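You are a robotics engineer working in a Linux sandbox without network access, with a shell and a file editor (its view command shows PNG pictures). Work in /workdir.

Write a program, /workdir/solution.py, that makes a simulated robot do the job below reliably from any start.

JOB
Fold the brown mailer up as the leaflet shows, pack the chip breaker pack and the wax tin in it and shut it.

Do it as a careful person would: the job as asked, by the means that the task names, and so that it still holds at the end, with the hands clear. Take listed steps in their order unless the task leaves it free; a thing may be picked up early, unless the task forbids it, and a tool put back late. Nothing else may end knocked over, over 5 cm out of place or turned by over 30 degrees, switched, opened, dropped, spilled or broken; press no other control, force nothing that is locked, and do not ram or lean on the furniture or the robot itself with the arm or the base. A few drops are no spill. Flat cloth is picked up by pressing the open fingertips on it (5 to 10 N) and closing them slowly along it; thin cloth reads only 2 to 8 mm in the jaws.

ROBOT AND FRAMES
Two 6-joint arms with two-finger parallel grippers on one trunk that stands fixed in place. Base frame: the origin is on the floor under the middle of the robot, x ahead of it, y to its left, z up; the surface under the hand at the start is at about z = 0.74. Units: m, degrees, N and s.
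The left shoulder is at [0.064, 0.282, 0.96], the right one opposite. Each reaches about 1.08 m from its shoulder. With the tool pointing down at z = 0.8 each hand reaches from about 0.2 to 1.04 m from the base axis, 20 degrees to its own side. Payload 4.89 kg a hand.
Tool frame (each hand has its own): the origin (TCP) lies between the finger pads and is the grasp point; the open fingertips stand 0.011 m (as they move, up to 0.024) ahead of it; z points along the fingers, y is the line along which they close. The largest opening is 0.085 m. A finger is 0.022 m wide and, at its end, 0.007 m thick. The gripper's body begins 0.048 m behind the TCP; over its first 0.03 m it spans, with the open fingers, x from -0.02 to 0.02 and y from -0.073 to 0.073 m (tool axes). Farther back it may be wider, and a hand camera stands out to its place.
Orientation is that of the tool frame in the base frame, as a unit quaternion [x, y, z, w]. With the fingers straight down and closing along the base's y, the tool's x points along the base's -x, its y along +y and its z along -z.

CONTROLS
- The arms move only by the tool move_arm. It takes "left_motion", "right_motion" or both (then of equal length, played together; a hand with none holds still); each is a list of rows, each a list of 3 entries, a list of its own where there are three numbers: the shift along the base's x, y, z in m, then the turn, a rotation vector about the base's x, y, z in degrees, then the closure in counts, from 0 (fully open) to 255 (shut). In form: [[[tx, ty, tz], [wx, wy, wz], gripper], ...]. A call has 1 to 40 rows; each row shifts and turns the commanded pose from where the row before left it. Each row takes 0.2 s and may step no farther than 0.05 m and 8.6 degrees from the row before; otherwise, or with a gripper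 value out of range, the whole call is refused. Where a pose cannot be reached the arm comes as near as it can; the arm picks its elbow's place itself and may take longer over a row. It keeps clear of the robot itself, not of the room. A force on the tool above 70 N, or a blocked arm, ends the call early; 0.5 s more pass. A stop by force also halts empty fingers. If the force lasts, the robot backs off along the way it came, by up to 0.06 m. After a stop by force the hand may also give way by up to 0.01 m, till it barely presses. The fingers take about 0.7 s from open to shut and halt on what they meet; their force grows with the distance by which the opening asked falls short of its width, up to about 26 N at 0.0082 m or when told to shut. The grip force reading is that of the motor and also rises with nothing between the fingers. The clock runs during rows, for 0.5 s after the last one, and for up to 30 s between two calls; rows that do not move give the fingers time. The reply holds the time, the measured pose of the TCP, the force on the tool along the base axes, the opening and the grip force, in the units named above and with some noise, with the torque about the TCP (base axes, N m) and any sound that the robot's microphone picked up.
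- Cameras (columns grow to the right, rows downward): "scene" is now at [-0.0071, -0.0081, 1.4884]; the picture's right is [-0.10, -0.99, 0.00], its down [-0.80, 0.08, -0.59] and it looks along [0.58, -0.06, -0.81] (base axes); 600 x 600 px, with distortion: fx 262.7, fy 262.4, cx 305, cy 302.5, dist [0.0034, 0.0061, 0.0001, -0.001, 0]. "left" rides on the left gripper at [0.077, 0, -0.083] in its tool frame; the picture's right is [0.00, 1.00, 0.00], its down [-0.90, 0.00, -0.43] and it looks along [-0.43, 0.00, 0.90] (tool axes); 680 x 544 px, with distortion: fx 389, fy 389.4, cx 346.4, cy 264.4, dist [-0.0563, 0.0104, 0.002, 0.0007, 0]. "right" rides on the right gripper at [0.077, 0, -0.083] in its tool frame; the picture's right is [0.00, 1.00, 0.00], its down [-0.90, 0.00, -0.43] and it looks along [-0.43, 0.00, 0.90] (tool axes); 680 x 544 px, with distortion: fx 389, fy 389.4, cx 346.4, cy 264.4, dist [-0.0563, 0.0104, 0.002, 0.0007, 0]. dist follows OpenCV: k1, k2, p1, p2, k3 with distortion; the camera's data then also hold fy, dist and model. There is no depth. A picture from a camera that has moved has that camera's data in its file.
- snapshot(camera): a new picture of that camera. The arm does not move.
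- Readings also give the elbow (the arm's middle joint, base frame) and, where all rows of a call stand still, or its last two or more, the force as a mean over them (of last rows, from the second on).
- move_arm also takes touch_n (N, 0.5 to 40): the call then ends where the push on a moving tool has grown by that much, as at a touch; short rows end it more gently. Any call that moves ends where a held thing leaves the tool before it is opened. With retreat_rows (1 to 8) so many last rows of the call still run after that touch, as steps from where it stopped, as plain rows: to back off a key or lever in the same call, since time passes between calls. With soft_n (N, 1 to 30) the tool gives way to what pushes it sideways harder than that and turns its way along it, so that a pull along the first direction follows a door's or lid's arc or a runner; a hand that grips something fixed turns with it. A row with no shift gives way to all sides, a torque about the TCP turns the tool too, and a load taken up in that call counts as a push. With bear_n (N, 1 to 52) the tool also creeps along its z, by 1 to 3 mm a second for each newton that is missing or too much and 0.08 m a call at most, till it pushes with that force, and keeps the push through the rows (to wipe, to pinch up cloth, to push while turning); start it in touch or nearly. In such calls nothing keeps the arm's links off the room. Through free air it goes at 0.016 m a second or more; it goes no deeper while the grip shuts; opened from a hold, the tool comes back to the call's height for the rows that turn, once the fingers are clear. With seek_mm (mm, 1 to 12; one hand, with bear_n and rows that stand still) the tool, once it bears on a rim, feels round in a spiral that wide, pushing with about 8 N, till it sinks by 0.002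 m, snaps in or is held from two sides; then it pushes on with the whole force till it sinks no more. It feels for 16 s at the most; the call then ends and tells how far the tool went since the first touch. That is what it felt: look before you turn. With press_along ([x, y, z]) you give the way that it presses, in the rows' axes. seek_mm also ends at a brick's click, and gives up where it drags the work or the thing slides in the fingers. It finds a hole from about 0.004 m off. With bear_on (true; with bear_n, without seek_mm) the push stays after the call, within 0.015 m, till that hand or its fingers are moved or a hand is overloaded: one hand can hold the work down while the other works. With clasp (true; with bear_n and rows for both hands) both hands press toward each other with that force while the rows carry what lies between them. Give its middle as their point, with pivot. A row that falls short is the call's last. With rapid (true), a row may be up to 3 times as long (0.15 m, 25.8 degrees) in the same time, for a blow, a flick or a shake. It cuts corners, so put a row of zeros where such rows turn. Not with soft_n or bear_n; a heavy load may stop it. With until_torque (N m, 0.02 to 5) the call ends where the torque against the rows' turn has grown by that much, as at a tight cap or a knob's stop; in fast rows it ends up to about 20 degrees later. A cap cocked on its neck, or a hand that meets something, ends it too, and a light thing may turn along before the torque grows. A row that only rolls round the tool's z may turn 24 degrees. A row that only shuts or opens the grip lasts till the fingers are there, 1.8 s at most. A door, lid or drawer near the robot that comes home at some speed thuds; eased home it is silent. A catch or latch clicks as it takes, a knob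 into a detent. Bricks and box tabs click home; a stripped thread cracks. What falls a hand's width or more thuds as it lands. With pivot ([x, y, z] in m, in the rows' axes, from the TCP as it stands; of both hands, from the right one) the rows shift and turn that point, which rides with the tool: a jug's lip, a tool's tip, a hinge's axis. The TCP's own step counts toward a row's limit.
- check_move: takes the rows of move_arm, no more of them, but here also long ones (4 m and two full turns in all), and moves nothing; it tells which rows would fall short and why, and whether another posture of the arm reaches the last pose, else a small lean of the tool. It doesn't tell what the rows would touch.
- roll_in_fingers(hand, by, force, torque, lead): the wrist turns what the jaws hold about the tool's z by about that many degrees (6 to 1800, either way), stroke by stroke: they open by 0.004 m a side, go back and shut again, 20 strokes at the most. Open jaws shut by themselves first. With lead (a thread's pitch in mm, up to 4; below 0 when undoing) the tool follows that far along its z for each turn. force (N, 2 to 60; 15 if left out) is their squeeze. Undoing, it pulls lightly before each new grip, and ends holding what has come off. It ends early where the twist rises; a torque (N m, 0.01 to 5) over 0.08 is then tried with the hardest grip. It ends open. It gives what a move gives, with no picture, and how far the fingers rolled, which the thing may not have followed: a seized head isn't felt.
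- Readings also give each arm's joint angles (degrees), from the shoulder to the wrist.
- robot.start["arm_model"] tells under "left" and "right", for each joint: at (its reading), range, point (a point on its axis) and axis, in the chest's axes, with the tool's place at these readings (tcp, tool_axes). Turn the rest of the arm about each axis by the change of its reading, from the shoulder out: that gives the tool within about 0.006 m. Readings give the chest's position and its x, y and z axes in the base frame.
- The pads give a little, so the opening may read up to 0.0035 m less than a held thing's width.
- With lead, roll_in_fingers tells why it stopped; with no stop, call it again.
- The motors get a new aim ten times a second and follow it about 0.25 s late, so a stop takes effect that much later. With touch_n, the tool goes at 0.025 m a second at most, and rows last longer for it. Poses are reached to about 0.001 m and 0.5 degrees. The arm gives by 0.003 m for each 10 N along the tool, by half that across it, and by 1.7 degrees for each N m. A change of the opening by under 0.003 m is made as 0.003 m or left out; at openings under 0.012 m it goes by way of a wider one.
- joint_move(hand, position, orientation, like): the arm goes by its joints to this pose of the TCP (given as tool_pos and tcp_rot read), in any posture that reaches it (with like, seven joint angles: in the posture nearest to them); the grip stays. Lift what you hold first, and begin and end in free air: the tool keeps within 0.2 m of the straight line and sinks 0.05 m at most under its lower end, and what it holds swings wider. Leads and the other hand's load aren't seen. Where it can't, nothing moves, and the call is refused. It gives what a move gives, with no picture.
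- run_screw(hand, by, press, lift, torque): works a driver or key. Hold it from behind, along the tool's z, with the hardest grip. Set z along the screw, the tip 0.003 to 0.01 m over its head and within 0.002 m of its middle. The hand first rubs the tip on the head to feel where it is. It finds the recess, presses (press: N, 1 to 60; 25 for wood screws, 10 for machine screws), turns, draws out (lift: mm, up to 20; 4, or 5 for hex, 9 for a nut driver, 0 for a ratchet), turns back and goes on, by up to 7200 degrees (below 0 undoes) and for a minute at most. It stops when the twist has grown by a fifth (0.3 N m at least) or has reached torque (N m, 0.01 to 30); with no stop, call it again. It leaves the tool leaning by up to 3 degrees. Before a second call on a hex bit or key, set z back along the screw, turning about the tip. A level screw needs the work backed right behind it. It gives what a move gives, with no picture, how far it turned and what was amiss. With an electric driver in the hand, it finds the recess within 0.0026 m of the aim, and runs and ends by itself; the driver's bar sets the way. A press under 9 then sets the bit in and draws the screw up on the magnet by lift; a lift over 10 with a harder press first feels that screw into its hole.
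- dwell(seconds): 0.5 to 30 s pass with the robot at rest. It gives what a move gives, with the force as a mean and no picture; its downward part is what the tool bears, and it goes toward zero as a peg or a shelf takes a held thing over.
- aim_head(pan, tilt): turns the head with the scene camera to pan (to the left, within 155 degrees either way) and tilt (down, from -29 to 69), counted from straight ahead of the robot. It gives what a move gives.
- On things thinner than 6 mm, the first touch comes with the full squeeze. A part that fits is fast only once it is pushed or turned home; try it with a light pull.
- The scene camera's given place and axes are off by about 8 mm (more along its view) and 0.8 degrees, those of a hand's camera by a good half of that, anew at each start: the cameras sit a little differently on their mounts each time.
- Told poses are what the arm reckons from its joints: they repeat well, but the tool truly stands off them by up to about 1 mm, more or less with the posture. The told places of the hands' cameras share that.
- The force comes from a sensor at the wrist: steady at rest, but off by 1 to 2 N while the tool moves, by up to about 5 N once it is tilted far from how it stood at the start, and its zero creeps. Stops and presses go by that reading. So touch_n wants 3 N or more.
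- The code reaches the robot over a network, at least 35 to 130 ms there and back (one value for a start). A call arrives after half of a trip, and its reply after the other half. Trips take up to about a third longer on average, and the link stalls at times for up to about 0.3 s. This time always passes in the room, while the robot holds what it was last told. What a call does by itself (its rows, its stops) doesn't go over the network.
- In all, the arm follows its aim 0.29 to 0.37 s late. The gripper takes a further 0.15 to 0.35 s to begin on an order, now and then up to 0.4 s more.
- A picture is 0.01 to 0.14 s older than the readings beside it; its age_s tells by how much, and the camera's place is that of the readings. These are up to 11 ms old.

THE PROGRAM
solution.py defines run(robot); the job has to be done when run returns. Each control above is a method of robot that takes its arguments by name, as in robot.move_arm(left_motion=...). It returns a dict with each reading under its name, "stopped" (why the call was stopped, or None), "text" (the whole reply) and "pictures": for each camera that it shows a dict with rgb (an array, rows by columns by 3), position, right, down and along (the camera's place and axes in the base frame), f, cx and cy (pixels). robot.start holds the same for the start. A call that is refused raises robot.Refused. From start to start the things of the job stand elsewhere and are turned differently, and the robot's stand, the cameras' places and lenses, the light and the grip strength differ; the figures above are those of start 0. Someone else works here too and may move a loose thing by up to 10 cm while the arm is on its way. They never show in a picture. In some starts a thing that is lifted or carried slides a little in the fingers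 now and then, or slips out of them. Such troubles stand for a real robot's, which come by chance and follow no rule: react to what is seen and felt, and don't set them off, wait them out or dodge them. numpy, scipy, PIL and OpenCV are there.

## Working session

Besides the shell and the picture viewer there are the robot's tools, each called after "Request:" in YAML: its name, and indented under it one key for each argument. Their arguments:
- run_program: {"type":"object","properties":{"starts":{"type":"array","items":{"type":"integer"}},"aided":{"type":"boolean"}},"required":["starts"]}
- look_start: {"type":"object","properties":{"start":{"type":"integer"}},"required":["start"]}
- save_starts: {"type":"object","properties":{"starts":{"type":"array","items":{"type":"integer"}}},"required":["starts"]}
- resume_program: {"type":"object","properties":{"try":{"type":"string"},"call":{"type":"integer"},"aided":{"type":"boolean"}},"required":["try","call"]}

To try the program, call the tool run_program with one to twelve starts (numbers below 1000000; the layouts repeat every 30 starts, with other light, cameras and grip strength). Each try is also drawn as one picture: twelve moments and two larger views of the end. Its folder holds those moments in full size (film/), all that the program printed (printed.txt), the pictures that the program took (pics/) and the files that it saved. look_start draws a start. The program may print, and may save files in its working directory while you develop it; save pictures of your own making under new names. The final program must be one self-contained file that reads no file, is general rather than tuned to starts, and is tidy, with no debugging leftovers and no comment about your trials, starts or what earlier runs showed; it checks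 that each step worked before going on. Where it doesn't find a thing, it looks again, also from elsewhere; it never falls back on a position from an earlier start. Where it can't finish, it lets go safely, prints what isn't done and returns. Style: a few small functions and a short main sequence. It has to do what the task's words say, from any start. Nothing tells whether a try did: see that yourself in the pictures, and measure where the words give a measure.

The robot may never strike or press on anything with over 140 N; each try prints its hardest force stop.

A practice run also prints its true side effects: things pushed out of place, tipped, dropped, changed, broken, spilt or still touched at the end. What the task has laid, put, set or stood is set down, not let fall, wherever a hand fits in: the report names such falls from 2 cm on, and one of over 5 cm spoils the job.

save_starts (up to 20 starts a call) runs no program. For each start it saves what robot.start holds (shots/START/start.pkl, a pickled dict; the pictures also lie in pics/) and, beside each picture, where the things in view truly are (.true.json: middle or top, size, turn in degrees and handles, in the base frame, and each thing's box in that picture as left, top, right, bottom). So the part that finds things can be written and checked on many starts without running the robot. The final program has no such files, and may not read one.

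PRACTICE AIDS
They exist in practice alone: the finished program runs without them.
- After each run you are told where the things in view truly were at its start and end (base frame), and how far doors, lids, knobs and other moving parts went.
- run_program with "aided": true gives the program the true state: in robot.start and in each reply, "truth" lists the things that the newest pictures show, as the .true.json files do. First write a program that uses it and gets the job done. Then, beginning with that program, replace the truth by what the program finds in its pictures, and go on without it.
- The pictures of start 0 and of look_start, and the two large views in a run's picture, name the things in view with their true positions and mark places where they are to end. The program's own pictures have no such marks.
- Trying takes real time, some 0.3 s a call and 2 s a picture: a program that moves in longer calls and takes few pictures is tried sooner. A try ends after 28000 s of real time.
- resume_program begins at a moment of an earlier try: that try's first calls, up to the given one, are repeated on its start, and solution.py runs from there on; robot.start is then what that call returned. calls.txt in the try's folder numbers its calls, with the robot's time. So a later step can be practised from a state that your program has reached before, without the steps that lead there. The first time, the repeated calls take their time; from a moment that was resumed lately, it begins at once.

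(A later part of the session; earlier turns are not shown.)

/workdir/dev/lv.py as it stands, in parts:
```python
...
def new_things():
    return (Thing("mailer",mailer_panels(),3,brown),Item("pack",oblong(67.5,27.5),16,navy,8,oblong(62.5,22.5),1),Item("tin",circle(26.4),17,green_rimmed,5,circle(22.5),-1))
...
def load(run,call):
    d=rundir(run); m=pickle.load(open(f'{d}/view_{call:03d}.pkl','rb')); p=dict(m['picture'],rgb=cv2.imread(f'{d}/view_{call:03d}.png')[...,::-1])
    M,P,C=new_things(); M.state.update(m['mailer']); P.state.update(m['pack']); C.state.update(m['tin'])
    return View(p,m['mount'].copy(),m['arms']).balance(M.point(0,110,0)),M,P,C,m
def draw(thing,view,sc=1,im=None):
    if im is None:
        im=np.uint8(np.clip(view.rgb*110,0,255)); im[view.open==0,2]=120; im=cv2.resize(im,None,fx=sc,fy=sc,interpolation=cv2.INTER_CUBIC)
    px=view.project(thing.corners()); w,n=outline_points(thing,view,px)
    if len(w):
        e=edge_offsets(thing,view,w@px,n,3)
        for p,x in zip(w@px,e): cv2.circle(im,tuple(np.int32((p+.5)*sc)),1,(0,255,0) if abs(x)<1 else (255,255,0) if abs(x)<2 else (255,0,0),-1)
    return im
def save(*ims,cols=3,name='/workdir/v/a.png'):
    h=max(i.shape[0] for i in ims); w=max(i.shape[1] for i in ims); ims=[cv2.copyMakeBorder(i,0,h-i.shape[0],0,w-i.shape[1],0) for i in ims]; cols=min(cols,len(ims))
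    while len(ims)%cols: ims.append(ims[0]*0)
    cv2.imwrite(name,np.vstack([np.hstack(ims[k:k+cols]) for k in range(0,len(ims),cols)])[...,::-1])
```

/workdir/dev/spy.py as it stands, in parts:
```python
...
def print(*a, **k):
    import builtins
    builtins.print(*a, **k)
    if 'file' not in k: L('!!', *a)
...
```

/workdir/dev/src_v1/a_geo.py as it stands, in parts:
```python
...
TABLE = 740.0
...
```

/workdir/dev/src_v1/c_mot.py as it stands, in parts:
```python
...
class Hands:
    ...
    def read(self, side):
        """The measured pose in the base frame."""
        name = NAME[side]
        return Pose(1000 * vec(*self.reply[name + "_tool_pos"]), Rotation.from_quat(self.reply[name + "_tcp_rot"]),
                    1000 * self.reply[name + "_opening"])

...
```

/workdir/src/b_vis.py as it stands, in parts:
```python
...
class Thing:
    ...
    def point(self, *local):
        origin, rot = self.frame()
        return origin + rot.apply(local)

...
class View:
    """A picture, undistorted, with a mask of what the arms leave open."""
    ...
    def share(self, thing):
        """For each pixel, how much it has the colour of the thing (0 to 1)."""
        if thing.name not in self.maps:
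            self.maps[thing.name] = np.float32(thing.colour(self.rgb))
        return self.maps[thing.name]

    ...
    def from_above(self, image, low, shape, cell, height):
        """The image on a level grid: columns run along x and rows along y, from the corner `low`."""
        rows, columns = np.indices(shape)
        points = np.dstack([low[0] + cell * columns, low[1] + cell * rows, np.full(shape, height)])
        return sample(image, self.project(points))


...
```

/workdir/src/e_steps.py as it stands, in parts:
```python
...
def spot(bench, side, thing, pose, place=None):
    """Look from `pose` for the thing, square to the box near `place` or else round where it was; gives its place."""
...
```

```bash
cd /workdir && sed -n 331,630p src/e_steps.py; cat dev/lv.py; ls runs/054_start42 | head -80
```

```text
    if 6 < thickness < 12:
        bench.move(side, *[astride(side, 95, 75)] * 2)
        bench.move(side, astride(side, 95, 64), astride(side, 95, 51), step=4)
        bench.move(side, astride(side, 95, 75))
    verify(bench, side, {outer: 82}, {outer: 90, top: 92, inner: 87})
    if not 6 < thickness < 12:
        raise Trouble(f"the {NAME[side]} wall is {thickness:.0f} mm thick")
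    for panel in ("front wall", "back wall", NAME[side] + " front ear", NAME[side] + " back ear"):
        bench.mailer.state[panel] = 90


# ---------------------------------------------------------------- packing

def place_of(bench, thing):
    """Where the thing's underside is in the mailer's frame, and how it is turned there."""
    return bench.to_box(Pose(*thing.frame(), 0)).point, thing.state["yaw"] - bench.mailer.state["yaw"]


def in_box(point):
    return abs(point[0]) < 90 and abs(point[1]) < 60


def side_of(bench, thing):
    """On which side of the mailer the thing lies; it is searched for anew unless it was seen and left alone."""
    if not thing.undisturbed:
        thing.state["z"] = TABLE
        bench.find(thing)
    thing.undisturbed = False
    return RIGHT if place_of(bench, thing)[0][0] > 0 else LEFT


def spot(bench, side, thing, pose, place=None):
    """Look from `pose` for the thing, square to the box near `place` or else round where it was; gives its place."""
    view = bench.view_from(side, pose)
    if place:
        thing.state.update(zip("xyz", bench.mailer.point(*place)), yaw=bench.mailer.state["yaw"])
    else:
        search(thing, view, thing.point(0, 0, 0), 130, range(0, 180, 5))
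    if not match_label(thing, view, 50):
        raise Trouble(f"the {thing.name} is not where it should be")
    return place_of(bench, thing)[0]


def grip_on(bench, side, thing):
    """The pose with open fingers round the thing; a round one is taken with the camera towards the robot."""
    point, yaw = place_of(bench, thing)
    u, v, _ = bench.mailer.frame()[1].inv().apply(thing.point(0, 0, 0) - bench.shoulders[side])
    limit = min(60, np.degrees(np.arctan2(v, u * side)) - 22)  # The camera cannot face away from the shoulder.
    rot = tool(-90 if thing is bench.tin else limit - (limit - side * yaw) % 180, side=side)
    return tip(point + thing.grip_height * UP, rot, thing.width).opened(thing.width + 24)


def pick(bench, side, thing):
    """Home in on the thing with the hand's camera, and shut the fingers on it."""
    bench.move(side, beside(side, grip_on(bench, side, thing), 220))
    for above in (150, 90):
        spot(bench, side, thing, grip_on(bench, side, thing).shift(0, -above / 4, above))
    grip = grip_on(bench, side, thing)
    bench.move(side, grip.shift(0, -15, 80), grip.shift(0, 0, 55), grip.shift(0, 0, 40))
    if bench.move(side, grip, touch=12):
        raise Trouble(f"the fingers came down on the {thing.name}")
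    bench.move(side, grip.opened(0))
    return grip.opened(0)


def carry(bench, side, thing, *poses, step=30, touch=None):
    bench.move(side, *poses, step=step, touch=touch)
    if abs(bench.measured(side).width - thing.width) > 5:
        raise Trouble(f"the {thing.name} is not well held")


def let_go(bench, side, thing, play):
    here = bench.aimed(side).opened(thing.width + play)
    bench.move(side, here)
    bench.move(side, here.shift(0, 0, 60), here.shift(0, -30, 85), step=20)


def put_down(bench, side, thing, grip):
    """Set the held thing down, with the hand at `grip`; the way leads high over the walls."""
    here = bench.measured(side).opened(0)
    high = here.shift(0, -30, max(60, 160 - here.point[2]))
    way = [beside(side, pose, 160) for pose in (high, grip)]
    bench.move(side, here.shift(0, 0, 50), high, *way, grip.shift(0, 0, 130), grip.shift(0, 0, 60))
    bench.move(side, grip, touch=8)
    let_go(bench, side, thing, 24)


def clear_away(bench):
    """Set the tin and the pack farther off if they lie close behind a side flap."""
    def merit(place):
        there = bench.mailer.point(*place)[:2]
        reach = np.linalg.norm(there - bench.shoulders[side][:2])
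        return min(bench.room(there[None, None]).item(), 90) * (320 < reach < 850) - np.linalg.norm(place - point) / 10

    for thing in (bench.tin, bench.breakers):
        side = side_of(bench, thing)
        point, _ = place_of(bench, thing)
        if abs(point[0]) < 240 and point[1] < 120:
            place = max((vec(u * side, v, 0) for u in range(300, 381, 20) for v in range(-60, 241, 20)), key=merit)
            if merit(place) > 40:
                put_down(bench, side, thing, pick(bench, side, thing).shift(place - point))
                bench.room = survey(bench.mailer, bench.find(bench.mailer))
                continue
        thing.undisturbed = True


def lay_in(bench, side, thing, rot, level):
    """Bring the held thing up beside the box, see how it sits in the fingers, and lower it in to `level`."""
    def over(u, v, z):
        return tip((u, v, z + thing.grip_height), rot, thing.width).opened(0)

    grip = bench.aimed(side)
    waiting = (180 * side, -30, 80)
    hover = over(*waiting)
    carry(bench, side, thing, grip.shift(0, 0, 15), grip.shift(0, 0, 50), grip.shift(0, -10, 80))
    round_wing = [beside(side, grip, hover.point[2]), over(225 * side, 15, 80)] if grip.point[1] > 0 else []
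    carry(bench, side, thing, *round_wing, hover)
    along = rot.apply([1, 0, 0])
    off = along * (along @ (spot(bench, side, thing, hover, waiting) - waiting))
    carry(bench, side, thing, over(0, -30, 80).shift(-off))
    carry(bench, side, thing, *(over(0, v, z).shift(-off) for v, z in ((-20, 72), (-2, 67), (-2, level + 18))), step=10)
    carry(bench, side, thing, over(0, -2, level).shift(-off), touch=12)
    if bench.measured(side).point[2] > over(0, -2, level + 8).point[2]:
        raise Trouble(f"the {thing.name} does not go down into the box")


def centre(bench, side, thing, rot, level, leeway):
    """See that the thing lies in the middle of the box, clear of the wings' way, or push it there."""
    for _ in range(3):
        point = spot(bench, side, thing, Pose(vec(0, -32, 122), rot, 80), (0, 0, level))
        if (np.abs(point[:2]) < leeway).all():
            return
        top = tip(point + thing.height * UP, tool(side=side))
        bench.move(side, top.shift(0, -20, 90), top.shift(0, 0, 50))
        press(bench, side, top, 5)
        middle = bench.aimed(side).shift(-point[0], -point[1], 0)
        bench.move(side, middle, middle.shift(0, 0, 10), step=4)
        bench.move(side, middle.shift(0, 0, 50), middle.shift(0, -20, 90))
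    raise Trouble(f"the {thing.name} does not stay in the middle of the box")


def pack(bench, thing, level, camera, drop, play, leeway):
    """Lay the thing in the box at height `level`, at most `leeway` (u, v) off the middle.

    The hand has its camera at the bearing `camera`; it opens by `play`, with the thing `drop` over its level.
    """
    side = side_of(bench, thing)
    rot = tool(camera, side=side)
    bench.look(-side)
    hold(bench, -side, tip((-95 * side, -5, 62), tool(-90, 30, 0, -side)), (-20 * side, 0, 100), (0, 0, 20))
    if in_box(place_of(bench, thing)[0]):
        bench.move(side, Pose(vec(0, -40, 200), rot, 0))
    else:
        grip = pick(bench, side, thing)
        try:
            lay_in(bench, side, thing, rot, level + drop)
        except Trouble:
            if bench.measured(side).width > 5:
                put_down(bench, side, thing, grip)
            raise
        let_go(bench, side, thing, play)
    centre(bench, side, thing, rot, level, leeway)


def pack_breakers(bench):
    pack(bench, bench.breakers, level=3, camera=0, drop=3, play=7, leeway=(5, 10))


def pack_tin(bench):
    pack(bench, bench.tin, level=19, camera=-90, drop=-2, play=16, leeway=(20, 12))


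# ---------------------------------------------------------------- the lid

def fold_wing(bench, side):
    def wing(a):
        along, normal = vec(side * cos(a), -sin(a), 0), vec(side * sin(a), cos(a), 0)
        rot = tool(-90, np.interp(a, (0, 90, 160), (30, 22, 10)), np.interp(a, (0, 90, 160), (12, -12, -25)), side)
        crease = vec(87 * side, 54 - np.interp(a, (0, 20, 150), (0, 7, -7)), 105)
        return against(crease + 40 * along + 1.5 * normal, normal, rot)

    panel = NAME[side] + " wing"
    hold(bench, -side, tip((0, -5, 36), tool(0, 25, -16, -side)), (-20 * side, -50, 130), (0, -8, 50))
    bench.move(side, wing(-20).shift(70 * side, -40, 80), wing(-20).shift(60 * side, 10, 10),
               wing(0).shift(10 * side, 22, 0))
    bench.move(side, *map(wing, (*range(0, 100, 9), *range(106, 163, 7))))
    bench.wait(8)
    bench.move(side, *map(wing, range(150, 80, -15)), wing(85).shift(20 * side, 0, 0),
               wing(85).shift(60 * side, -20, 60))
    verify(bench, side, {panel: 86}, {panel: 96})


def hold_wall(bench):
    """Bear on the outer edge of the left wall with both fingers, clear of the lid's way."""
    bench.look(LEFT)
    hold(bench, LEFT, tip((-103, -8, 60.5), tool(0, 30, 0, LEFT), 60), (-40, 0, 70), (0, 0, 20))


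def on_tuck(lid, tuck, reach):
    """The point on the outside of the tuck, `reach` from its crease, with the lid `lid` above shut."""
    def along(a):
        return vec(0, -cos(a), sin(a))

    return vec(0, 54, 60.5) + 104.6 * along(lid) + reach * along(lid - tuck) + 1.5 * along(lid - tuck + 90)


def bend_tuck(bench):
    """Press the tuck over by its top edge; it is to stay springy, as that keeps the lid shut."""
    def edge(a):
        point = on_tuck(np.interp(a, (0, 30), (93, 89)), a, 52.4)
        return tip(point + (0, 3, -np.interp(a, (40, 85), (3, 1))), tool())

    def face(lid, a):
        return corner(on_tuck(lid, a, 38), tool())

    hold_wall(bench)
    bench.move(RIGHT, edge(0).shift(120, -40, 50), edge(0).shift(0, 0, 15), edge(0).shift(0, 0, 6))
    bench.move(RIGHT, edge(0), step=3)
    bench.move(RIGHT, *map(edge, (*range(5, 60, 5), *range(60, 85, 6))))
    bench.move(RIGHT, face(88, 90), face(82, 92), face(78, 95), step=5)
    bench.wait(3)
    bench.move(RIGHT, face(88, 70), face(88, 40), tip((0, 20, 240), tool()), step=20)
    verify(bench, RIGHT, {"tuck": 35}, {"tuck": 52})


def shut_lid(bench):
    """Straddle the lid and the tuck, pinch the tuck in past the front wall, and push the lid home."""
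    def lid_point(lid, back):
        return vec(0, 54, 60.5) + (104.6 - back) * vec(0, -cos(lid), sin(lid)) + 1.5 * vec(0, sin(lid), cos(lid))

    def on_lid(lid, back, lean, width):
        return tip(lid_point(lid, back) - width / 2 * vec(0, cos(lean), sin(lean)), tool(0, 0, -lean), width)

    def wedge(lid, tuck):
        back = np.interp(tuck, (35, 113), (15, 42))
        _, v, z = lid_point(lid, back) - on_tuck(lid, tuck, 36)
        return on_lid(lid, back, np.degrees(np.arctan2(z, v)), np.hypot(v, z))

    def home(lid):
        back, lean = np.interp(lid, (0, 24), (36, 42)), np.interp(lid, (0, 24), (-4, 26))
        return on_lid(lid, back, lean, wedge(24, 117).width)

    hold_wall(bench)
    wide = on_lid(90, 15, 0, 85).shift(0, 12, 0)
    bench.move(RIGHT, wide.shift(0, 0, 95), wide)
    bench.move(RIGHT, *(on_lid(lid, 15, np.interp(lid, (40, 60), (-13, 0)), 85) for lid in range(88, 39, -4)))
    bench.move(RIGHT, *(wedge(40, tuck) for tuck in (35, 35, 45, 55, 65, 75, 85, 95, 103, 110, 117)), step=3)
    bench.move(RIGHT, *(wedge(lid, 117) for lid in (36, 32, 28, 24)), *map(home, (*range(22, -1, -2), -3)), step=3)
    bench.wait(8)
    gap = bench.measured(RIGHT).point[2] - home(0).point[2]
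    bench.move(RIGHT, bench.aimed(RIGHT).shift(0, 0, 25), step=5)
    verify(bench, RIGHT, {"lid": 84, "left wing": 60, "right wing": 60}, {"lid": 90, "tuck": 90})
    if gap > 5:
        raise Trouble("the lid does not go all the way down")


# ---------------------------------------------------------------- the job

STEPS = [(make_room,), (calibrate,), (clear_away,),
         (break_back_crease,), (raise_front_wall,), (raise_back_wall,), (set_back_wall,),
         (make_room_at_sides,), (fold_ears, RIGHT), (fold_ears, LEFT),
         (raise_side, LEFT), (lock_side, LEFT), (raise_side, RIGHT), (lock_side, RIGHT),
         (pack_breakers,), (pack_tin,),
         (fold_wing, LEFT), (fold_wing, RIGHT), (bend_tuck,), (shut_lid,)]


def attempt(bench, step, *arguments):
    """Do a step; after trouble take the hands away, and try again."""
    for _ in range(4):
        try:
            return step(bench, *arguments)
        except Trouble as trouble:
            print(f"{step.__name__}: {trouble}")
            lost = isinstance(trouble, Lost)
        finally:
            for side in sorted(NAME, key=lambda side: bool(bench.exits[side])):
                bench.withdraw(side)
        for side in NAME:
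            bench.settle(side)
        if lost:
            bench.find(bench.mailer)
    raise GiveUp(f"{step.__name__} keeps failing")


def run(robot):
    bench = Bench(robot)
    for number, step in enumerate(STEPS):
        try:
            attempt(bench, *step)
        except (GiveUp, Trouble, robot.Refused) as reason:
            print(f"Stopped: {reason}. Not done:", ", ".join(step.__name__ for step, *_ in STEPS[number:]))
            return
    print("The mailer is folded, packed and shut.")
# helpers to load views saved by the dev wrapper
import sys,time,pickle,glob; sys.path[:0]=['/workdir/dev']
for f in ('a_geo','b_vis'): exec(open(f'/workdir/src/{f}.py').read())
np.set_printoptions(precision=1,suppress=True,linewidth=200)
def new_things():
    return (Thing("mailer",mailer_panels(),3,brown),Item("pack",oblong(67.5,27.5),16,navy,8,oblong(62.5,22.5),1),Item("tin",circle(26.4),17,green_rimmed,5,circle(22.5),-1))
def rundir(r): return sorted(glob.glob(f'/workdir/runs/{r}*'),key=len)[0]
def load(run,call):
    d=rundir(run); m=pickle.load(open(f'{d}/view_{call:03d}.pkl','rb')); p=dict(m['picture'],rgb=cv2.imread(f'{d}/view_{call:03d}.png')[...,::-1])
    M,P,C=new_things(); M.state.update(m['mailer']); P.state.update(m['pack']); C.state.update(m['tin'])
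    return View(p,m['mount'].copy(),m['arms']).balance(M.point(0,110,0)),M,P,C,m
def draw(thing,view,sc=1,im=None):
    if im is None:
        im=np.uint8(np.clip(view.rgb*110,0,255)); im[view.open==0,2]=120; im=cv2.resize(im,None,fx=sc,fy=sc,interpolation=cv2.INTER_CUBIC)
    px=view.project(thing.corners()); w,n=outline_points(thing,view,px)
    if len(w):
        e=edge_offsets(thing,view,w@px,n,3)
        for p,x in zip(w@px,e): cv2.circle(im,tuple(np.int32((p+.5)*sc)),1,(0,255,0) if abs(x)<1 else (255,255,0) if abs(x)<2 else (255,0,0),-1)
    return im
def save(*ims,cols=3,name='/workdir/v/a.png'):
    h=max(i.shape[0] for i in ims); w=max(i.shape[1] for i in ims); ims=[cv2.copyMakeBorder(i,0,h-i.shape[0],0,w-i.shape[1],0) for i in ims]; cols=min(cols,len(ims))
    while len(ims)%cols: ims.append(ims[0]*0)
    cv2.imwrite(name,np.vstack([np.hstack(ims[k:k+cols]) for k in range(0,len(ims),cols)])[...,::-1])
calls.txt
film
film.png
log.txt
look_041.pkl
look_060.pkl
look_076.pkl
look_085.pkl
look_092.pkl
look_100.pkl
look_107.pkl
look_111.pkl
look_123.pkl
look_131.pkl
look_142.pkl
look_150.pkl
look_161.pkl
look_169.pkl
look_182.pkl
look_186.pkl
look_191.pkl
look_211.pkl
look_219.pkl
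look_233.pkl
look_241.pkl
look_262.pkl
look_266.pkl
look_271.pkl
look_294.pkl
look_302.pkl
look_310.pkl
look_318.pkl
pics
printed.txt
solution.py
state_00.txt
state_01.txt
state_02.txt
state_03.txt
state_04.txt
state_05.txt
state_06.txt
state_07.txt
state_08.txt
state_09.txt
state_10.txt
state_11.txt
state_12.txt
state_13.txt
state_14.txt
state_15.txt
view_002.pkl
view_002.png
view_015.pkl
view_015.png
view_019.pkl
view_019.png
view_020.pkl
view_020.png
view_022.pkl
view_022.png
view_023.pkl
view_023.png
view_025.pkl
view_025.png
view_026.pkl
view_026.png
view_030.pkl
view_030.png
view_032.pkl
view_032.png
view_041.pkl
view_041.png
view_060.pkl
view_060.png
view_076.pkl
view_076.png
view_085.pkl
view_085.png
view_092.pkl
```

```bash
cd /workdir && cat > dev/t42.py <<'E'
exec(open('/workdir/dev/lv.py').read())
ims=[]
for c in (266,271,294,302):
    v,M,P,C,m=load('054_start42',c)
    print(c,{k:round(x,1) for k,x in M.state.items()})
    ims.append(draw(M,v))
    if c==294: ims.append(np.uint8(np.dstack([v.share(M)]*3)*255)); ims.append(np.uint8(np.clip(v.raw,0,255)))
save(*ims)
E
python3 dev/t42.py
```

```text
266 {'x': np.float64(417.6), 'y': np.float64(24.9), 'z': 740.0, 'yaw': np.float64(-91.7), 'front wall': 90, 'back wall': 90, 'lid': np.float64(-0.9), 'tuck': np.float64(1.2), 'right front ear': 90, 'right back ear': 90, 'right wing': np.float64(-1.5), 'right outer wall': np.float64(89.2), 'right wall top': np.float64(92.0), 'right inner wall': np.float64(87.0), 'left front ear': np.float64(90.0), 'left back ear': np.float64(90.0), 'left wing': np.float64(0.5), 'left outer wall': np.float64(88.4), 'left wall top': np.float64(92.0), 'left inner wall': np.float64(87.0)}
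271 {'x': np.float64(417.3), 'y': np.float64(24.7), 'z': 740.0, 'yaw': np.float64(-91.6), 'front wall': np.float64(90.2), 'back wall': np.float64(89.4), 'lid': np.float64(-1.5), 'tuck': np.float64(1.8), 'right front ear': np.float64(90.0), 'right back ear': np.float64(90.0), 'right wing': np.float64(-1.3), 'right outer wall': np.float64(89.1), 'right wall top': np.float64(92.0), 'right inner wall': np.float64(87.0), 'left front ear': np.float64(89.6), 'left back ear': np.float64(90.0), 'left wing': np.float64(-1.1), 'left outer wall': np.float64(91.0), 'left wall top': np.float64(92.0), 'left inner wall': np.float64(87.0)}
294 {'x': np.float64(418.3), 'y': np.float64(25.2), 'z': 740.0, 'yaw': np.float64(-91.9), 'front wall': np.float64(90.4), 'back wall': np.float64(88.4), 'lid': np.float64(0.1), 'tuck': np.float64(-0.3), 'right front ear': np.float64(89.8), 'right back ear': np.float64(90.0), 'right wing': np.float64(-2.2), 'right outer wall': np.float64(88.9), 'right wall top': np.float64(92.0), 'right inner wall': np.float64(87.0), 'left front ear': np.float64(89.6), 'left back ear': np.float64(90.0), 'left wing': np.float64(0.0), 'left outer wall': np.float64(88.9), 'left wall top': np.float64(92.0), 'left inner wall': np.float64(87.0)}
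302 {'x': np.float64(423.7), 'y': np.float64(35.6), 'z': 740.0, 'yaw': np.float64(-92.3), 'front wall': np.float64(90.4), 'back wall': np.float64(88.4), 'lid': np.float64(0.1), 'tuck': np.float64(-0.3), 'right front ear': np.float64(89.8), 'right back ear': np.float64(90.0), 'right wing': np.float64(-2.2), 'right outer wall': np.float64(88.9), 'right wall top': np.float64(92.0), 'right inner wall': np.float64(87.0), 'left front ear': np.float64(89.6), 'left back ear': np.float64(90.0), 'left wing': np.float64(0.0), 'left outer wall': np.float64(88.9), 'left wall top': np.float64(92.0), 'left inner wall': np.float64(87.0)}
```

View /workdir/v/a.png

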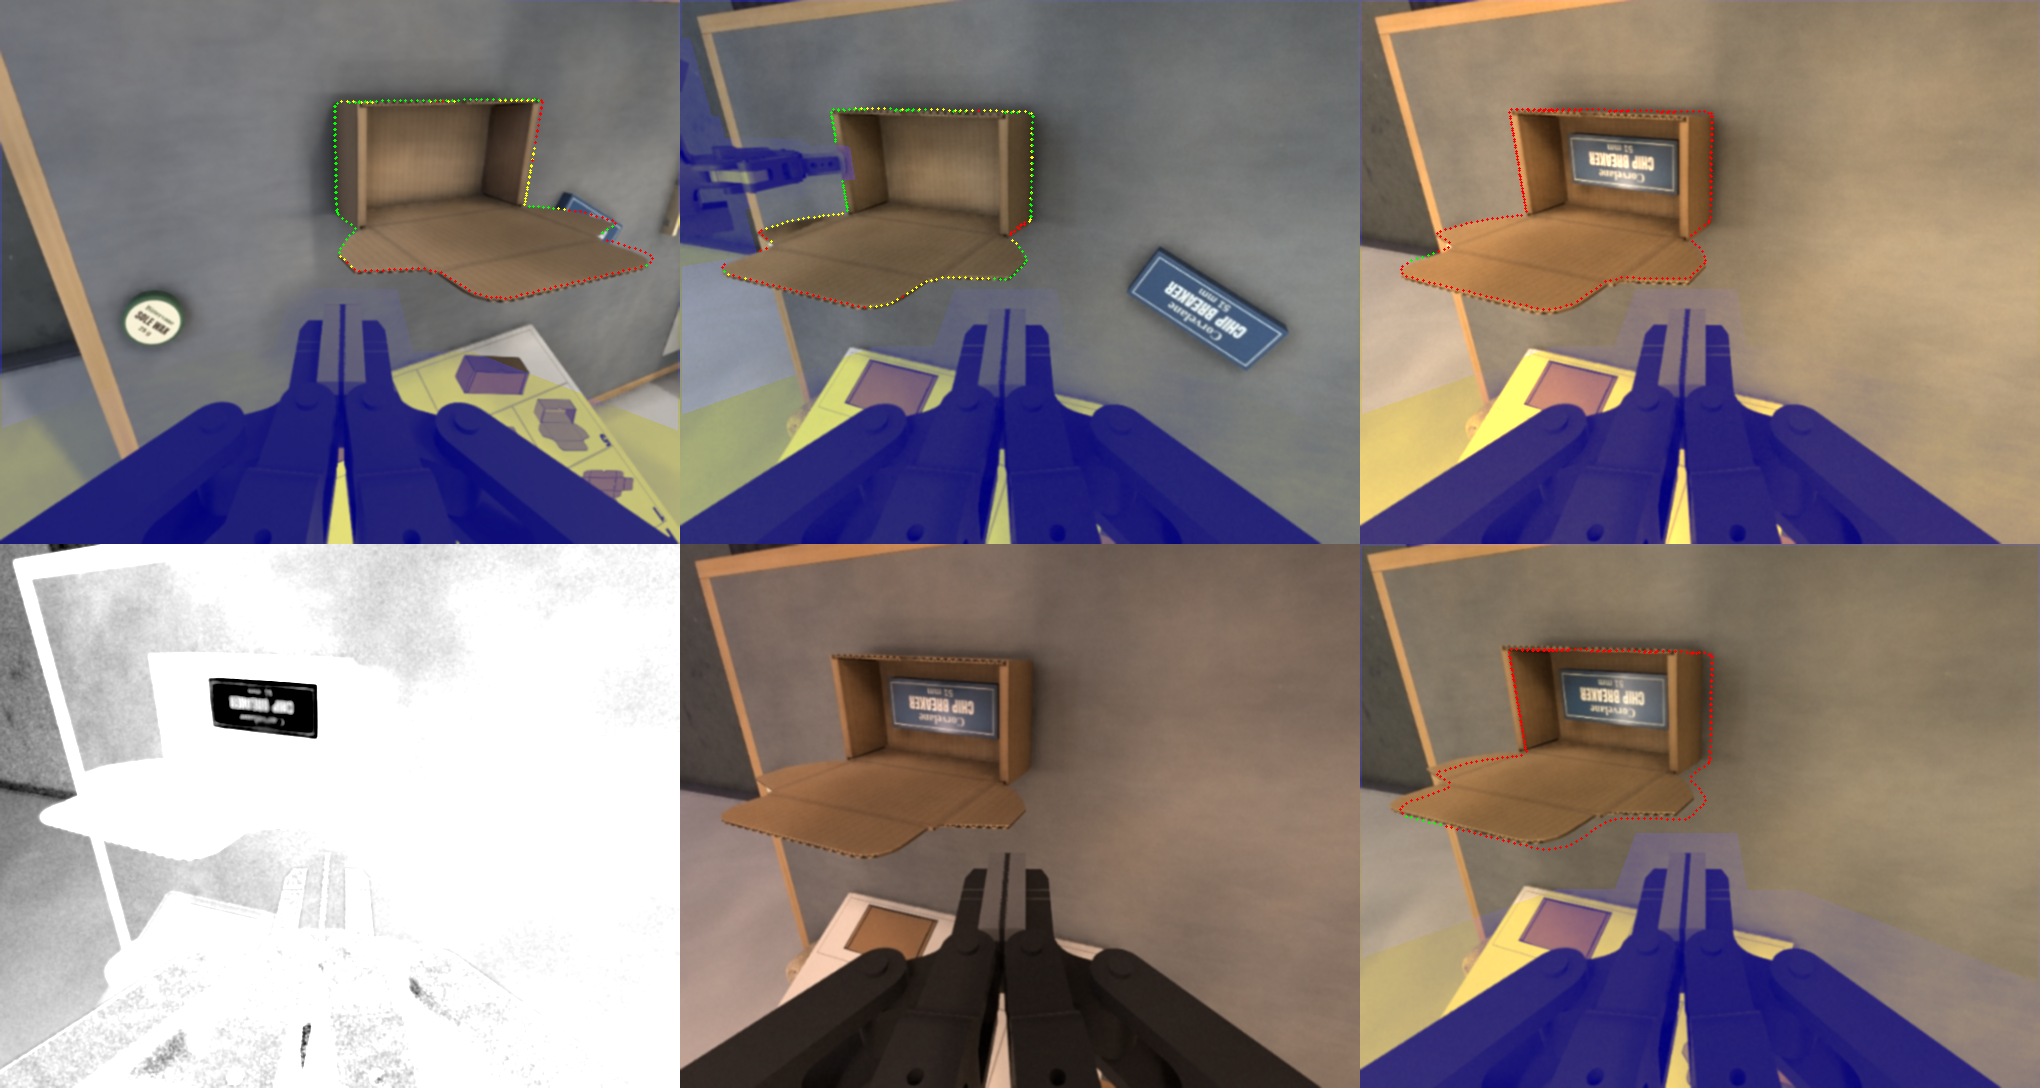

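```bash
cd /workdir && ls shots | tr '\n' ' '; echo; ls runs/*/view_*.png | wc -l; ls runs/*/view_*.png | cut -d/ -f2 | sort | uniq -c | awk '{printf "%s:%s ",$2,$1}'; nproc; cat dev/spy.py | head -120
```

```text
0 1 10 11 12 13 14 15 16 17 18 19 2 20 21 22 23 24 25 26 27 28 29 3 4 5 6 7 8 9 
2859
039_start1:17 039_start11:14 039_start28:20 040_start28:8 042_start0:48 042_start1:33 042_start11:25 044_start0:15 045_start0:24 046_start1:53 046_start11:1 046_start18:1 046_start28:9 046_start4:8 046_start9:57 047_start11:38 047_start18:45 047_start24:38 047_start28:37 047_start4:57 047_start5:49 048_start11:77 048_start14:57 048_start17:56 048_start18:30 048_start24:56 048_start27:56 048_start28:56 048_start4:58 048_start5:70 049_start10:60 049_start12:61 049_start13:37 049_start18:57 049_start2:60 049_start3:20 049_start4:59 049_start6:55 049_start7:20 049_start8:55 050_start13:56 050_start15:56 050_start16:62 050_start19:56 050_start20:64 050_start21:53 050_start22:56 050_start23:62 050_start25:58 050_start26:60 050_start3:62 050_start7:57 051_start3:9 054_start32:54 054_start33:55 054_start34:60 054_start36:53 054_start37:55 054_start39:58 054_start40:58 054_start42:49 054_start54:55 054_start58:54 2


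# ================= development wrapper
import pickle, sys, traceback, time as _time
RESUME = None
FIRST, LAST = 0, 99
np.set_printoptions(precision=1, suppress=True, linewidth=250)
_log, _vlog = open('log.txt', 'w'), open('vlog.txt', 'w')
def L(*a):
    print(*a, file=_log, flush=True); print(*a, file=_vlog, flush=True)
def V(*a): print(*a, file=_vlog, flush=True)
def short(n): return ''.join(w[0].upper() if w in ('left', 'right') else w[:3] for w in n.split())
def where():
    f = sys._getframe(); out = []
    while f:
        n = f.f_code.co_name
        if n in ('attempt', 'run', 'spy_attempt'): break
        if n not in ('where', 'g', 'send', 'move', 'move_both', 'spy_send', 'spy_look', 'spy_fit', 'note'): out.append(f'{n}:{f.f_lineno}')
        f = f.f_back
    return '>'.join(reversed(out))
_T0 = _time.time()
class Watchdog(Exception): pass
class Spy:
    def __init__(s, robot):
        s.r = robot; s.calls = RESUME['calls'] if RESUME else 0; s.start = dict(robot.start); s.Refused = robot.Refused
        s.off = {}; s.T = {}; s.now = {}; s.shown = {}; s.t = 0; s.pics = 0
        if RESUME: s.start.update(RESUME['start'])
        s.note(robot.start)
    def note(s, r):
        s.t = r.get('time', s.t); T = r.get('truth') or []
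        s.now = {t['name']: t for t in T}
        for n, t in s.now.items():
            if 'now' not in t and 'inside' not in n and n in s.T and 'brace' not in n and 'strip' not in n:
                d = 1000 * (vec(*t['centre']) - s.T[n]['centre'])
                held = [h for h in ('left', 'right') if 'carry' in where() and abs(r.get(h + '_opening', 0) - 0.054) < 0.004 and n in ('wax tin', 'chip breaker pack') and np.linalg.norm(vec(*t['centre']) - r[h + '_tool_pos']) < 0.08]
                if held:
                    R = Rotation.from_quat(r[held[0] + '_tcp_rot']); o = R.inv().apply(vec(*t['centre']) - r[held[0] + '_tool_pos']) * 1000
                    if np.linalg.norm(o - s.off.get(n, 99)) > 2.5 or t.get('tilt'): L(f'   inhand #{s.calls} {n}', o, 'tilt', t.get('tilt'))
                    s.off[n] = o
                elif np.linalg.norm(d) > 12 and not (n == 'brown mailer' and abs(d[2]) > 10): L(f'   MOVED #{s.calls} {n} by', d, 'yaw', t['yaw'] - s.T[n]['yaw'], 'tilt', t.get('tilt'), where())
        s.T.update(s.now)
    def __getattr__(s, name):
        f = getattr(s.r, name)
        def g(**k):
            if s.calls > 900 or _time.time() - _T0 > 4200: L('WATCHDOG', where()); raise Watchdog()
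            r = f(**k); s.calls += 1; s.note(r); s.last = r
            if name == 'snapshot': s.pic = r['pictures'][k['camera']]
            return r
        return g
    def angles(s):
        return {n[13:].replace('lid wing', 'wing').replace('tuck flap', 'tuck'): t['now'] for n, t in s.T.items() if 'now' in t and n.startswith('brown')}
    def pose(s):
        T = s.now
        if 'brown mailer' not in T: return None
        m = T['brown mailer']; loc = {'front wall': (0, -54), 'back wall': (0, 54), 'left outer wall': (-98.3, 0), 'right outer wall': (98.3, 0)}
        P = [((0, 0), m['centre'][:2])] + [(v, T['brown mailer ' + k]['pivot'][:2]) for k, v in loc.items() if 'brown mailer ' + k in T]
        a = np.array([p[0] for p in P]) / 1000; c = np.array([p[1] for p in P]); a0 = a - a.mean(0); c0 = c - c.mean(0); y0 = np.radians(m['yaw']); w = 0.01
        yaw = np.degrees(np.arctan2((a0[:, 0] * c0[:, 1] - a0[:, 1] * c0[:, 0]).sum() + w * np.sin(y0), (a0 * c0).sum() + w * np.cos(y0)))
        return vec(*(c.mean(0) - turn(UP, yaw).apply([*a.mean(0), 0])[:2]) * 1000, yaw)
    def changed(s):
        a = s.angles(); out = ' '.join(f'{short(k)}={v:.0f}' for k, v in sorted(a.items()) if abs(v - s.shown.get(k, 0)) > 1.5)
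        s.shown.update({k: v for k, v in a.items() if abs(v - s.shown.get(k, 0)) > 1.5}); return out
_send, _look, _fit, _attempt, _run, _View = Hands.send, Bench.look, fit, attempt, run, View.__init__
def extra(b): return [l[:400] for l in b.reply['text'].split('\n') if not re.match(r'[\w ,]+: [-\[\d]|heard|\w+ joints allow', l) and 'joints allow' not in l]
def spy_send(b, rows, touch=None):
    done, stop = _send(b, rows, touch); s = b.robot; txt = ''
    for side in NAME:
        f = b.force(side)
        if side in rows[0] or np.linalg.norm(f) > 6:
            m = b.measured(side); e = m.point - b.aimed(side).point
            txt += f' {NAME[side][0]} {(m.point + m.rot.apply([0, 0, finger_length(min(m.width, 85))]))} F{f} w{m.width:.1f}'
            er = np.degrees((m.rot * b.aimed(side).rot.inv()).magnitude())
            if not stop and (np.linalg.norm(e) > 4.5 or er > 3) and np.linalg.norm(f) < 6 and side in rows[0]: L(f'   SHORT #{s.calls} {NAME[side]}', e, f'{er:.0f}deg', where())
    heard = re.findall(r"heard:.*", b.reply['text'])
    V(f'#{s.calls} {where()}', re.sub(r'\s+', ' ', txt), s.changed(), *heard)
    if stop: (V if touch and 'held' not in stop else L)(f'   STOP #{s.calls} {stop[:150]}', where())
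    elif extra(b): L('   TEXT', extra(b), where())
    if heard: L(f'   #{s.calls}', *heard, where())
    return done, stop
def spy_view(v, picture, mount, arms):
    _View(v, picture, mount, arms); v.src = dict(picture={k: x for k, x in picture.items() if k != 'rgb'}, arms=arms, call=SPY.calls); v.img = picture['rgb']
_agree = []
def spy_fit(thing, views, play, mounts=(), reaches=None, **k):
    before = dict(thing.state); a = _fit(thing, views, play, mounts, **({'reaches': reaches} if reaches else {}), **k); _agree.append(round(float(a), 2))
    name = {'mailer': 'brown mailer'}.get(thing.name, thing.name); t = SPY.T.get(name); st = thing.state
    if t and thing.name != 'mailer':
        L(f'   fit {thing.name} #{SPY.calls} err', vec(st['x'], st['y']) - 1000 * vec(*t['centre'][:2]), f"{(st['yaw'] - t['yaw'] + 90) % 180 - 90:.0f} z {1000 * t['centre'][2] - 740:.0f} agree {a:.2f}", where()[-22:])
    elif thing.name != 'mailer': L(f'   fit {thing.name} #{SPY.calls} agree {a:.2f}')
    elif mounts or 'lid' not in play:
        p = SPY.pose(); L(f'   fit #{SPY.calls} at', vec(st['x'], st['y'], st['yaw']), 'err', None if p is None else vec(st['x'], st['y'], st['yaw']) - p, f'agree {a:.2f}', *[m for m, _ in mounts])
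    return a
_label = match_label
def match_label(item, view, reach):
    ok = _label(item, view, reach); t = SPY.T.get(item.name); st = item.state
    L(f'   label {item.name} #{SPY.calls} ok {ok} err', t and vec(st['x'], st['y']) - 1000 * vec(*t['centre'][:2]), t and f"{(st['yaw'] - t['yaw'] + 90) % 180 - 90:.0f} z {1000 * t['centre'][2] - 740:.0f}", where()[-22:])
    return ok
def spy_look(b, side, expected=(), **k):
    before = dict(b.mailer.state); del _agree[:]
    try: return _look(b, side, expected, **k)
    finally:
        st = b.mailer.state; p = SPY.pose(); a = SPY.angles(); e = None
        if p is not None: e = vec(st['x'], st['y'], st['yaw']) - p; e[:2] = turn(UP, -p[2]).apply([*e[:2], 0])[:2]
        L(f'   look {NAME[side][0]} #{SPY.calls} err', e, _agree, ' '.join(f"{short(k)}={st[k]:.0f}({a.get(k, np.nan):.0f})" for k in b.mailer.panels if k in st and (k in (expected or {}) or abs(st[k] - a.get(k, st[k])) > 7)))
        pickle.dump(dict(side=side, before=before, after=dict(st), expected=expected, true=p, angles=a, where=where()), open(f'look_{SPY.calls:03d}.pkl', 'wb'))
_view = Bench.view
def spy_bview(b, camera):
    v = _view(b, camera); cv2.imwrite(f'view_{SPY.calls:03d}.png', np.uint8(v.img)[..., ::-1])
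    pickle.dump(dict(v.src, camera=camera, mount=b.mounts[camera].copy(), mailer=dict(b.mailer.state), pack=dict(b.breakers.state), tin=dict(b.tin.state), T=SPY.T, shoulders=b.shoulders), open(f'view_{SPY.calls:03d}.pkl', 'wb'))
    return v
FAULTS = {}
_carry, _count = carry, {}
def carry(bench, side, thing, *poses, **k):
    n = _count[thing.name] = _count.get(thing.name, 0) + 1
    f = FAULTS.get(SPY.key)
    if f and f[0] in thing.name and f[1] == n:
        L(f'!! FAULT {f} #{SPY.calls}'); a = bench.aimed(side); goal = poses[f[2]]
        bench.move(side, *poses[:f[2]], goal.shift((a.point - goal.point) * f[3]), **k)
        bench.move(side, bench.aimed(side).opened(thing.width + 6)); bench.move(side, bench.aimed(side).opened(0)); poses = poses[f[2]:]
    _carry(bench, side, thing, *poses, **k)
def spy_attempt(b, step, *args):
```

Request:
save_starts:
  starts: [1001,1002,1003,1004,1005,1006,1007,1008,1009,1010,1011,1012,1013,1014,1015,1016,1017,1018,1019,1020]

```text
shots/1001: start.pkl, pics/000_scene.true.json, pics/000_right.true.json, pics/000_left.true.json
shots/1002: start.pkl, pics/000_scene.true.json, pics/000_right.true.json, pics/000_left.true.json
shots/1003: start.pkl, pics/000_scene.true.json, pics/000_right.true.json, pics/000_left.true.json
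shots/1004: start.pkl, pics/000_scene.true.json, pics/000_right.true.json, pics/000_left.true.json
shots/1005: start.pkl, pics/000_scene.true.json, pics/000_right.true.json, pics/000_left.true.json
shots/1006: start.pkl, pics/000_scene.true.json, pics/000_right.true.json, pics/000_left.true.json
shots/1007: start.pkl, pics/000_scene.true.json, pics/000_right.true.json, pics/000_left.true.json
shots/1008: start.pkl, pics/000_scene.true.json, pics/000_right.true.json, pics/000_left.true.json
shots/1009: start.pkl, pics/000_scene.true.json, pics/000_right.true.json, pics/000_left.true.json
shots/1010: start.pkl, pics/000_scene.true.json, pics/000_right.true.json, pics/000_left.true.json
shots/1011: start.pkl, pics/000_scene.true.json, pics/000_right.true.json, pics/000_left.true.json
shots/1012: start.pkl, pics/000_scene.true.json, pics/000_right.true.json, pics/000_left.true.json
shots/1013: start.pkl, pics/000_scene.true.json, pics/000_right.true.json, pics/000_left.true.json
shots/1014: start.pkl, pics/000_scene.true.json, pics/000_right.true.json, pics/000_left.true.json
shots/1015: start.pkl, pics/000_scene.true.json, pics/000_right.true.json, pics/000_left.true.json
shots/1016: start.pkl, pics/000_scene.true.json, pics/000_right.true.json, pics/000_left.true.json
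shots/1017: start.pkl, pics/000_scene.true.json, pics/000_right.true.json, pics/000_left.true.json
shots/1018: start.pkl, pics/000_scene.true.json, pics/000_right.true.json, pics/000_left.true.json
shots/1019: start.pkl, pics/000_scene.true.json, pics/000_right.true.json, pics/000_left.true.json
shots/1020: start.pkl, pics/000_scene.true.json, pics/000_right.true.json, pics/000_left.true.json
```

```bash
cd /workdir && cat > dev/wb.py <<'E'
exec(open('/workdir/dev/lv.py').read())
import os,collections
# table warmth: pixels on table plane near the mailer, outside the models
out=[]
for d in sorted(glob.glob('/workdir/runs/04[89]*')+glob.glob('/workdir/runs/05[04]*')):
    for f in sorted(glob.glob(d+'/view_*.pkl')):
        m=pickle.load(open(f,'rb')); p=dict(m['picture'],rgb=cv2.imread(f[:-3]+'png')[...,::-1])
        M,P,C=new_things(); M.state.update(m['mailer'])
        v=View(p,m['mount'].copy(),m['arms']); spot=M.point(0,110,0)
        around=v.from_above(v.raw*v.open[...,None],spot[:2]-200,(81,81),5,TABLE).reshape(-1,3)
        out.append((os.path.basename(d),f[-7:-4],m['camera'],np.float16(around),np.float16(v.raw[::6,::6][v.open[::6,::6]>0])))
pickle.dump(out,open('/workdir/v/wb.pkl','wb')); print(len(out))
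E
time python3 dev/wb.py
```

```text
2253
real	2m46.556s
user	1m56.633s
sys	0m18.027s
```

```bash
cd /workdir && cat > dev/wb2.py <<'E'
import pickle,numpy as np,collections
def warmth(rgb): return (rgb[..., 0] - rgb[..., 2]) / (rgb[..., 0] + rgb[..., 2] + 0.15)
D=pickle.load(open('/workdir/v/wb.pkl','rb'))
def old(around,allp):
    g=around[(around.min(1)>15)&(np.abs(warmth(around))<0.12)]
    if len(g)<100: g=allp
    return np.median(g,0)
def new(around,allp,q=30,w=0.1):
    ref=np.percentile(warmth(allp[allp.min(1)>15]),q)
    g=around[(around.min(1)>15)&(np.abs(warmth(around)-ref)<w)]
    if len(g)<100: g=allp[np.abs(warmth(allp)-ref)<w]
    return np.median(g,0)
G=collections.defaultdict(list)
for d,c,cam,a,p in D:
    a=np.float32(a);p=np.float32(p); o=old(a,p); n=new(a,p)
    G[d,cam].append((c,warmth(o),warmth(n),o.mean(),n.mean()))
if __name__=='__main__':
  for k,v in G.items():
    wo=np.array([x[1] for x in v]); wn=np.array([x[2] for x in v]); med=np.median(wn)
    bad_o=[(x[0],round(float(x[1]-med),2)) for x in v if abs(x[1]-med)>0.035]; bad_n=[(x[0],round(float(x[2]-med),2)) for x in v if abs(x[2]-med)>0.035]
    if bad_o or bad_n or abs(med)>0.08: print(k[0][:3],k[0][9:],k[1],f'{med:.2f}','old',bad_o[:5],'NEW',bad_n[:5])
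E
python3 dev/wb2.py | cut -c1-230
```

```text
048 11 left -0.00 old [('309', -0.04), ('396', -0.04), ('402', -0.04), ('410', -0.04)] NEW [('309', -0.04), ('338', -0.04), ('367', -0.04), ('396', -0.05), ('402', -0.04)]
048 17 left 0.00 old [('292', -0.04)] NEW [('292', -0.04)]
048 24 left 0.09 old [('292', -0.1)] NEW [('292', -0.06)]
048 27 left 0.05 old [] NEW [('295', -0.04)]
048 28 left 0.04 old [('296', -0.05)] NEW [('296', -0.06)]
048 4 scene 0.09 old [] NEW []
048 4 left 0.09 old [('293', -0.09), ('322', -0.1), ('351', -0.09), ('380', -0.09)] NEW [('293', -0.08), ('322', -0.09), ('351', -0.08), ('380', -0.08)]
048 5 right 0.09 old [('354', -0.04), ('371', -0.04)] NEW [('354', -0.04), ('371', -0.04)]
048 5 left 0.08 old [('294', -0.11), ('300', -0.04), ('308', -0.04)] NEW [('294', -0.06)]
049 10 left 0.03 old [('303', -0.07), ('309', -0.04)] NEW [('303', -0.08), ('309', -0.04)]
049 12 left -0.00 old [('313', -0.06)] NEW [('313', -0.06)]
049 18 left 0.04 old [('294', -0.07), ('300', -0.04)] NEW [('294', -0.05), ('300', -0.04)]
049 2 left 0.02 old [('293', -0.06), ('299', -0.07)] NEW [('293', -0.08), ('299', -0.07)]
049 4 scene 0.09 old [] NEW []
049 4 left 0.09 old [('303', -0.1), ('309', -0.07)] NEW [('162', 0.04), ('303', -0.09), ('309', -0.06)]
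049 6 scene 0.10 old [] NEW []
049 6 right 0.13 old [('303', -0.04), ('310', -0.05)] NEW []
049 6 left 0.10 old [('272', -0.1), ('278', -0.07)] NEW [('272', -0.07), ('278', -0.06)]
049 8 left 0.09 old [('280', -0.08), ('286', -0.04)] NEW [('280', -0.08)]
050 13 left 0.00 old [('287', -0.04)] NEW [('287', -0.05)]
050 15 left 0.07 old [('295', -0.04)] NEW []
050 19 left 0.04 old [('281', -0.05)] NEW [('281', -0.09)]
050 21 left 0.03 old [('293', -0.1), ('351', -0.05)] NEW [('293', -0.09), ('351', -0.05)]
050 22 left -0.00 old [('284', -0.07)] NEW [('284', -0.07)]
050 23 left 0.01 old [('321', -0.07)] NEW [('321', -0.06)]
050 26 left 0.12 old [('133', -0.04), ('292', -0.1), ('299', -0.06)] NEW [('292', -0.08), ('299', -0.05)]
054 33 left 0.03 old [('035', -0.04), ('299', -0.05)] NEW [('035', -0.04), ('299', -0.04)]
054 34 left 0.05 old [('321', -0.04)] NEW [('321', -0.04)]
054 36 right 0.09 old [] NEW []
054 37 scene 0.03 old [('002', 0.04)] NEW []
054 37 left 0.03 old [('296', -0.05)] NEW [('296', -0.05)]
054 39 left 0.05 old [('299', -0.04)] NEW []
054 40 right 0.12 old [] NEW []
054 40 left 0.08 old [('303', -0.06)] NEW [('303', -0.05)]
054 42 left 0.15 old [('020', 0.05), ('023', 0.12), ('026', 0.07), ('150', 0.05), ('161', 0.05)] NEW []
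```

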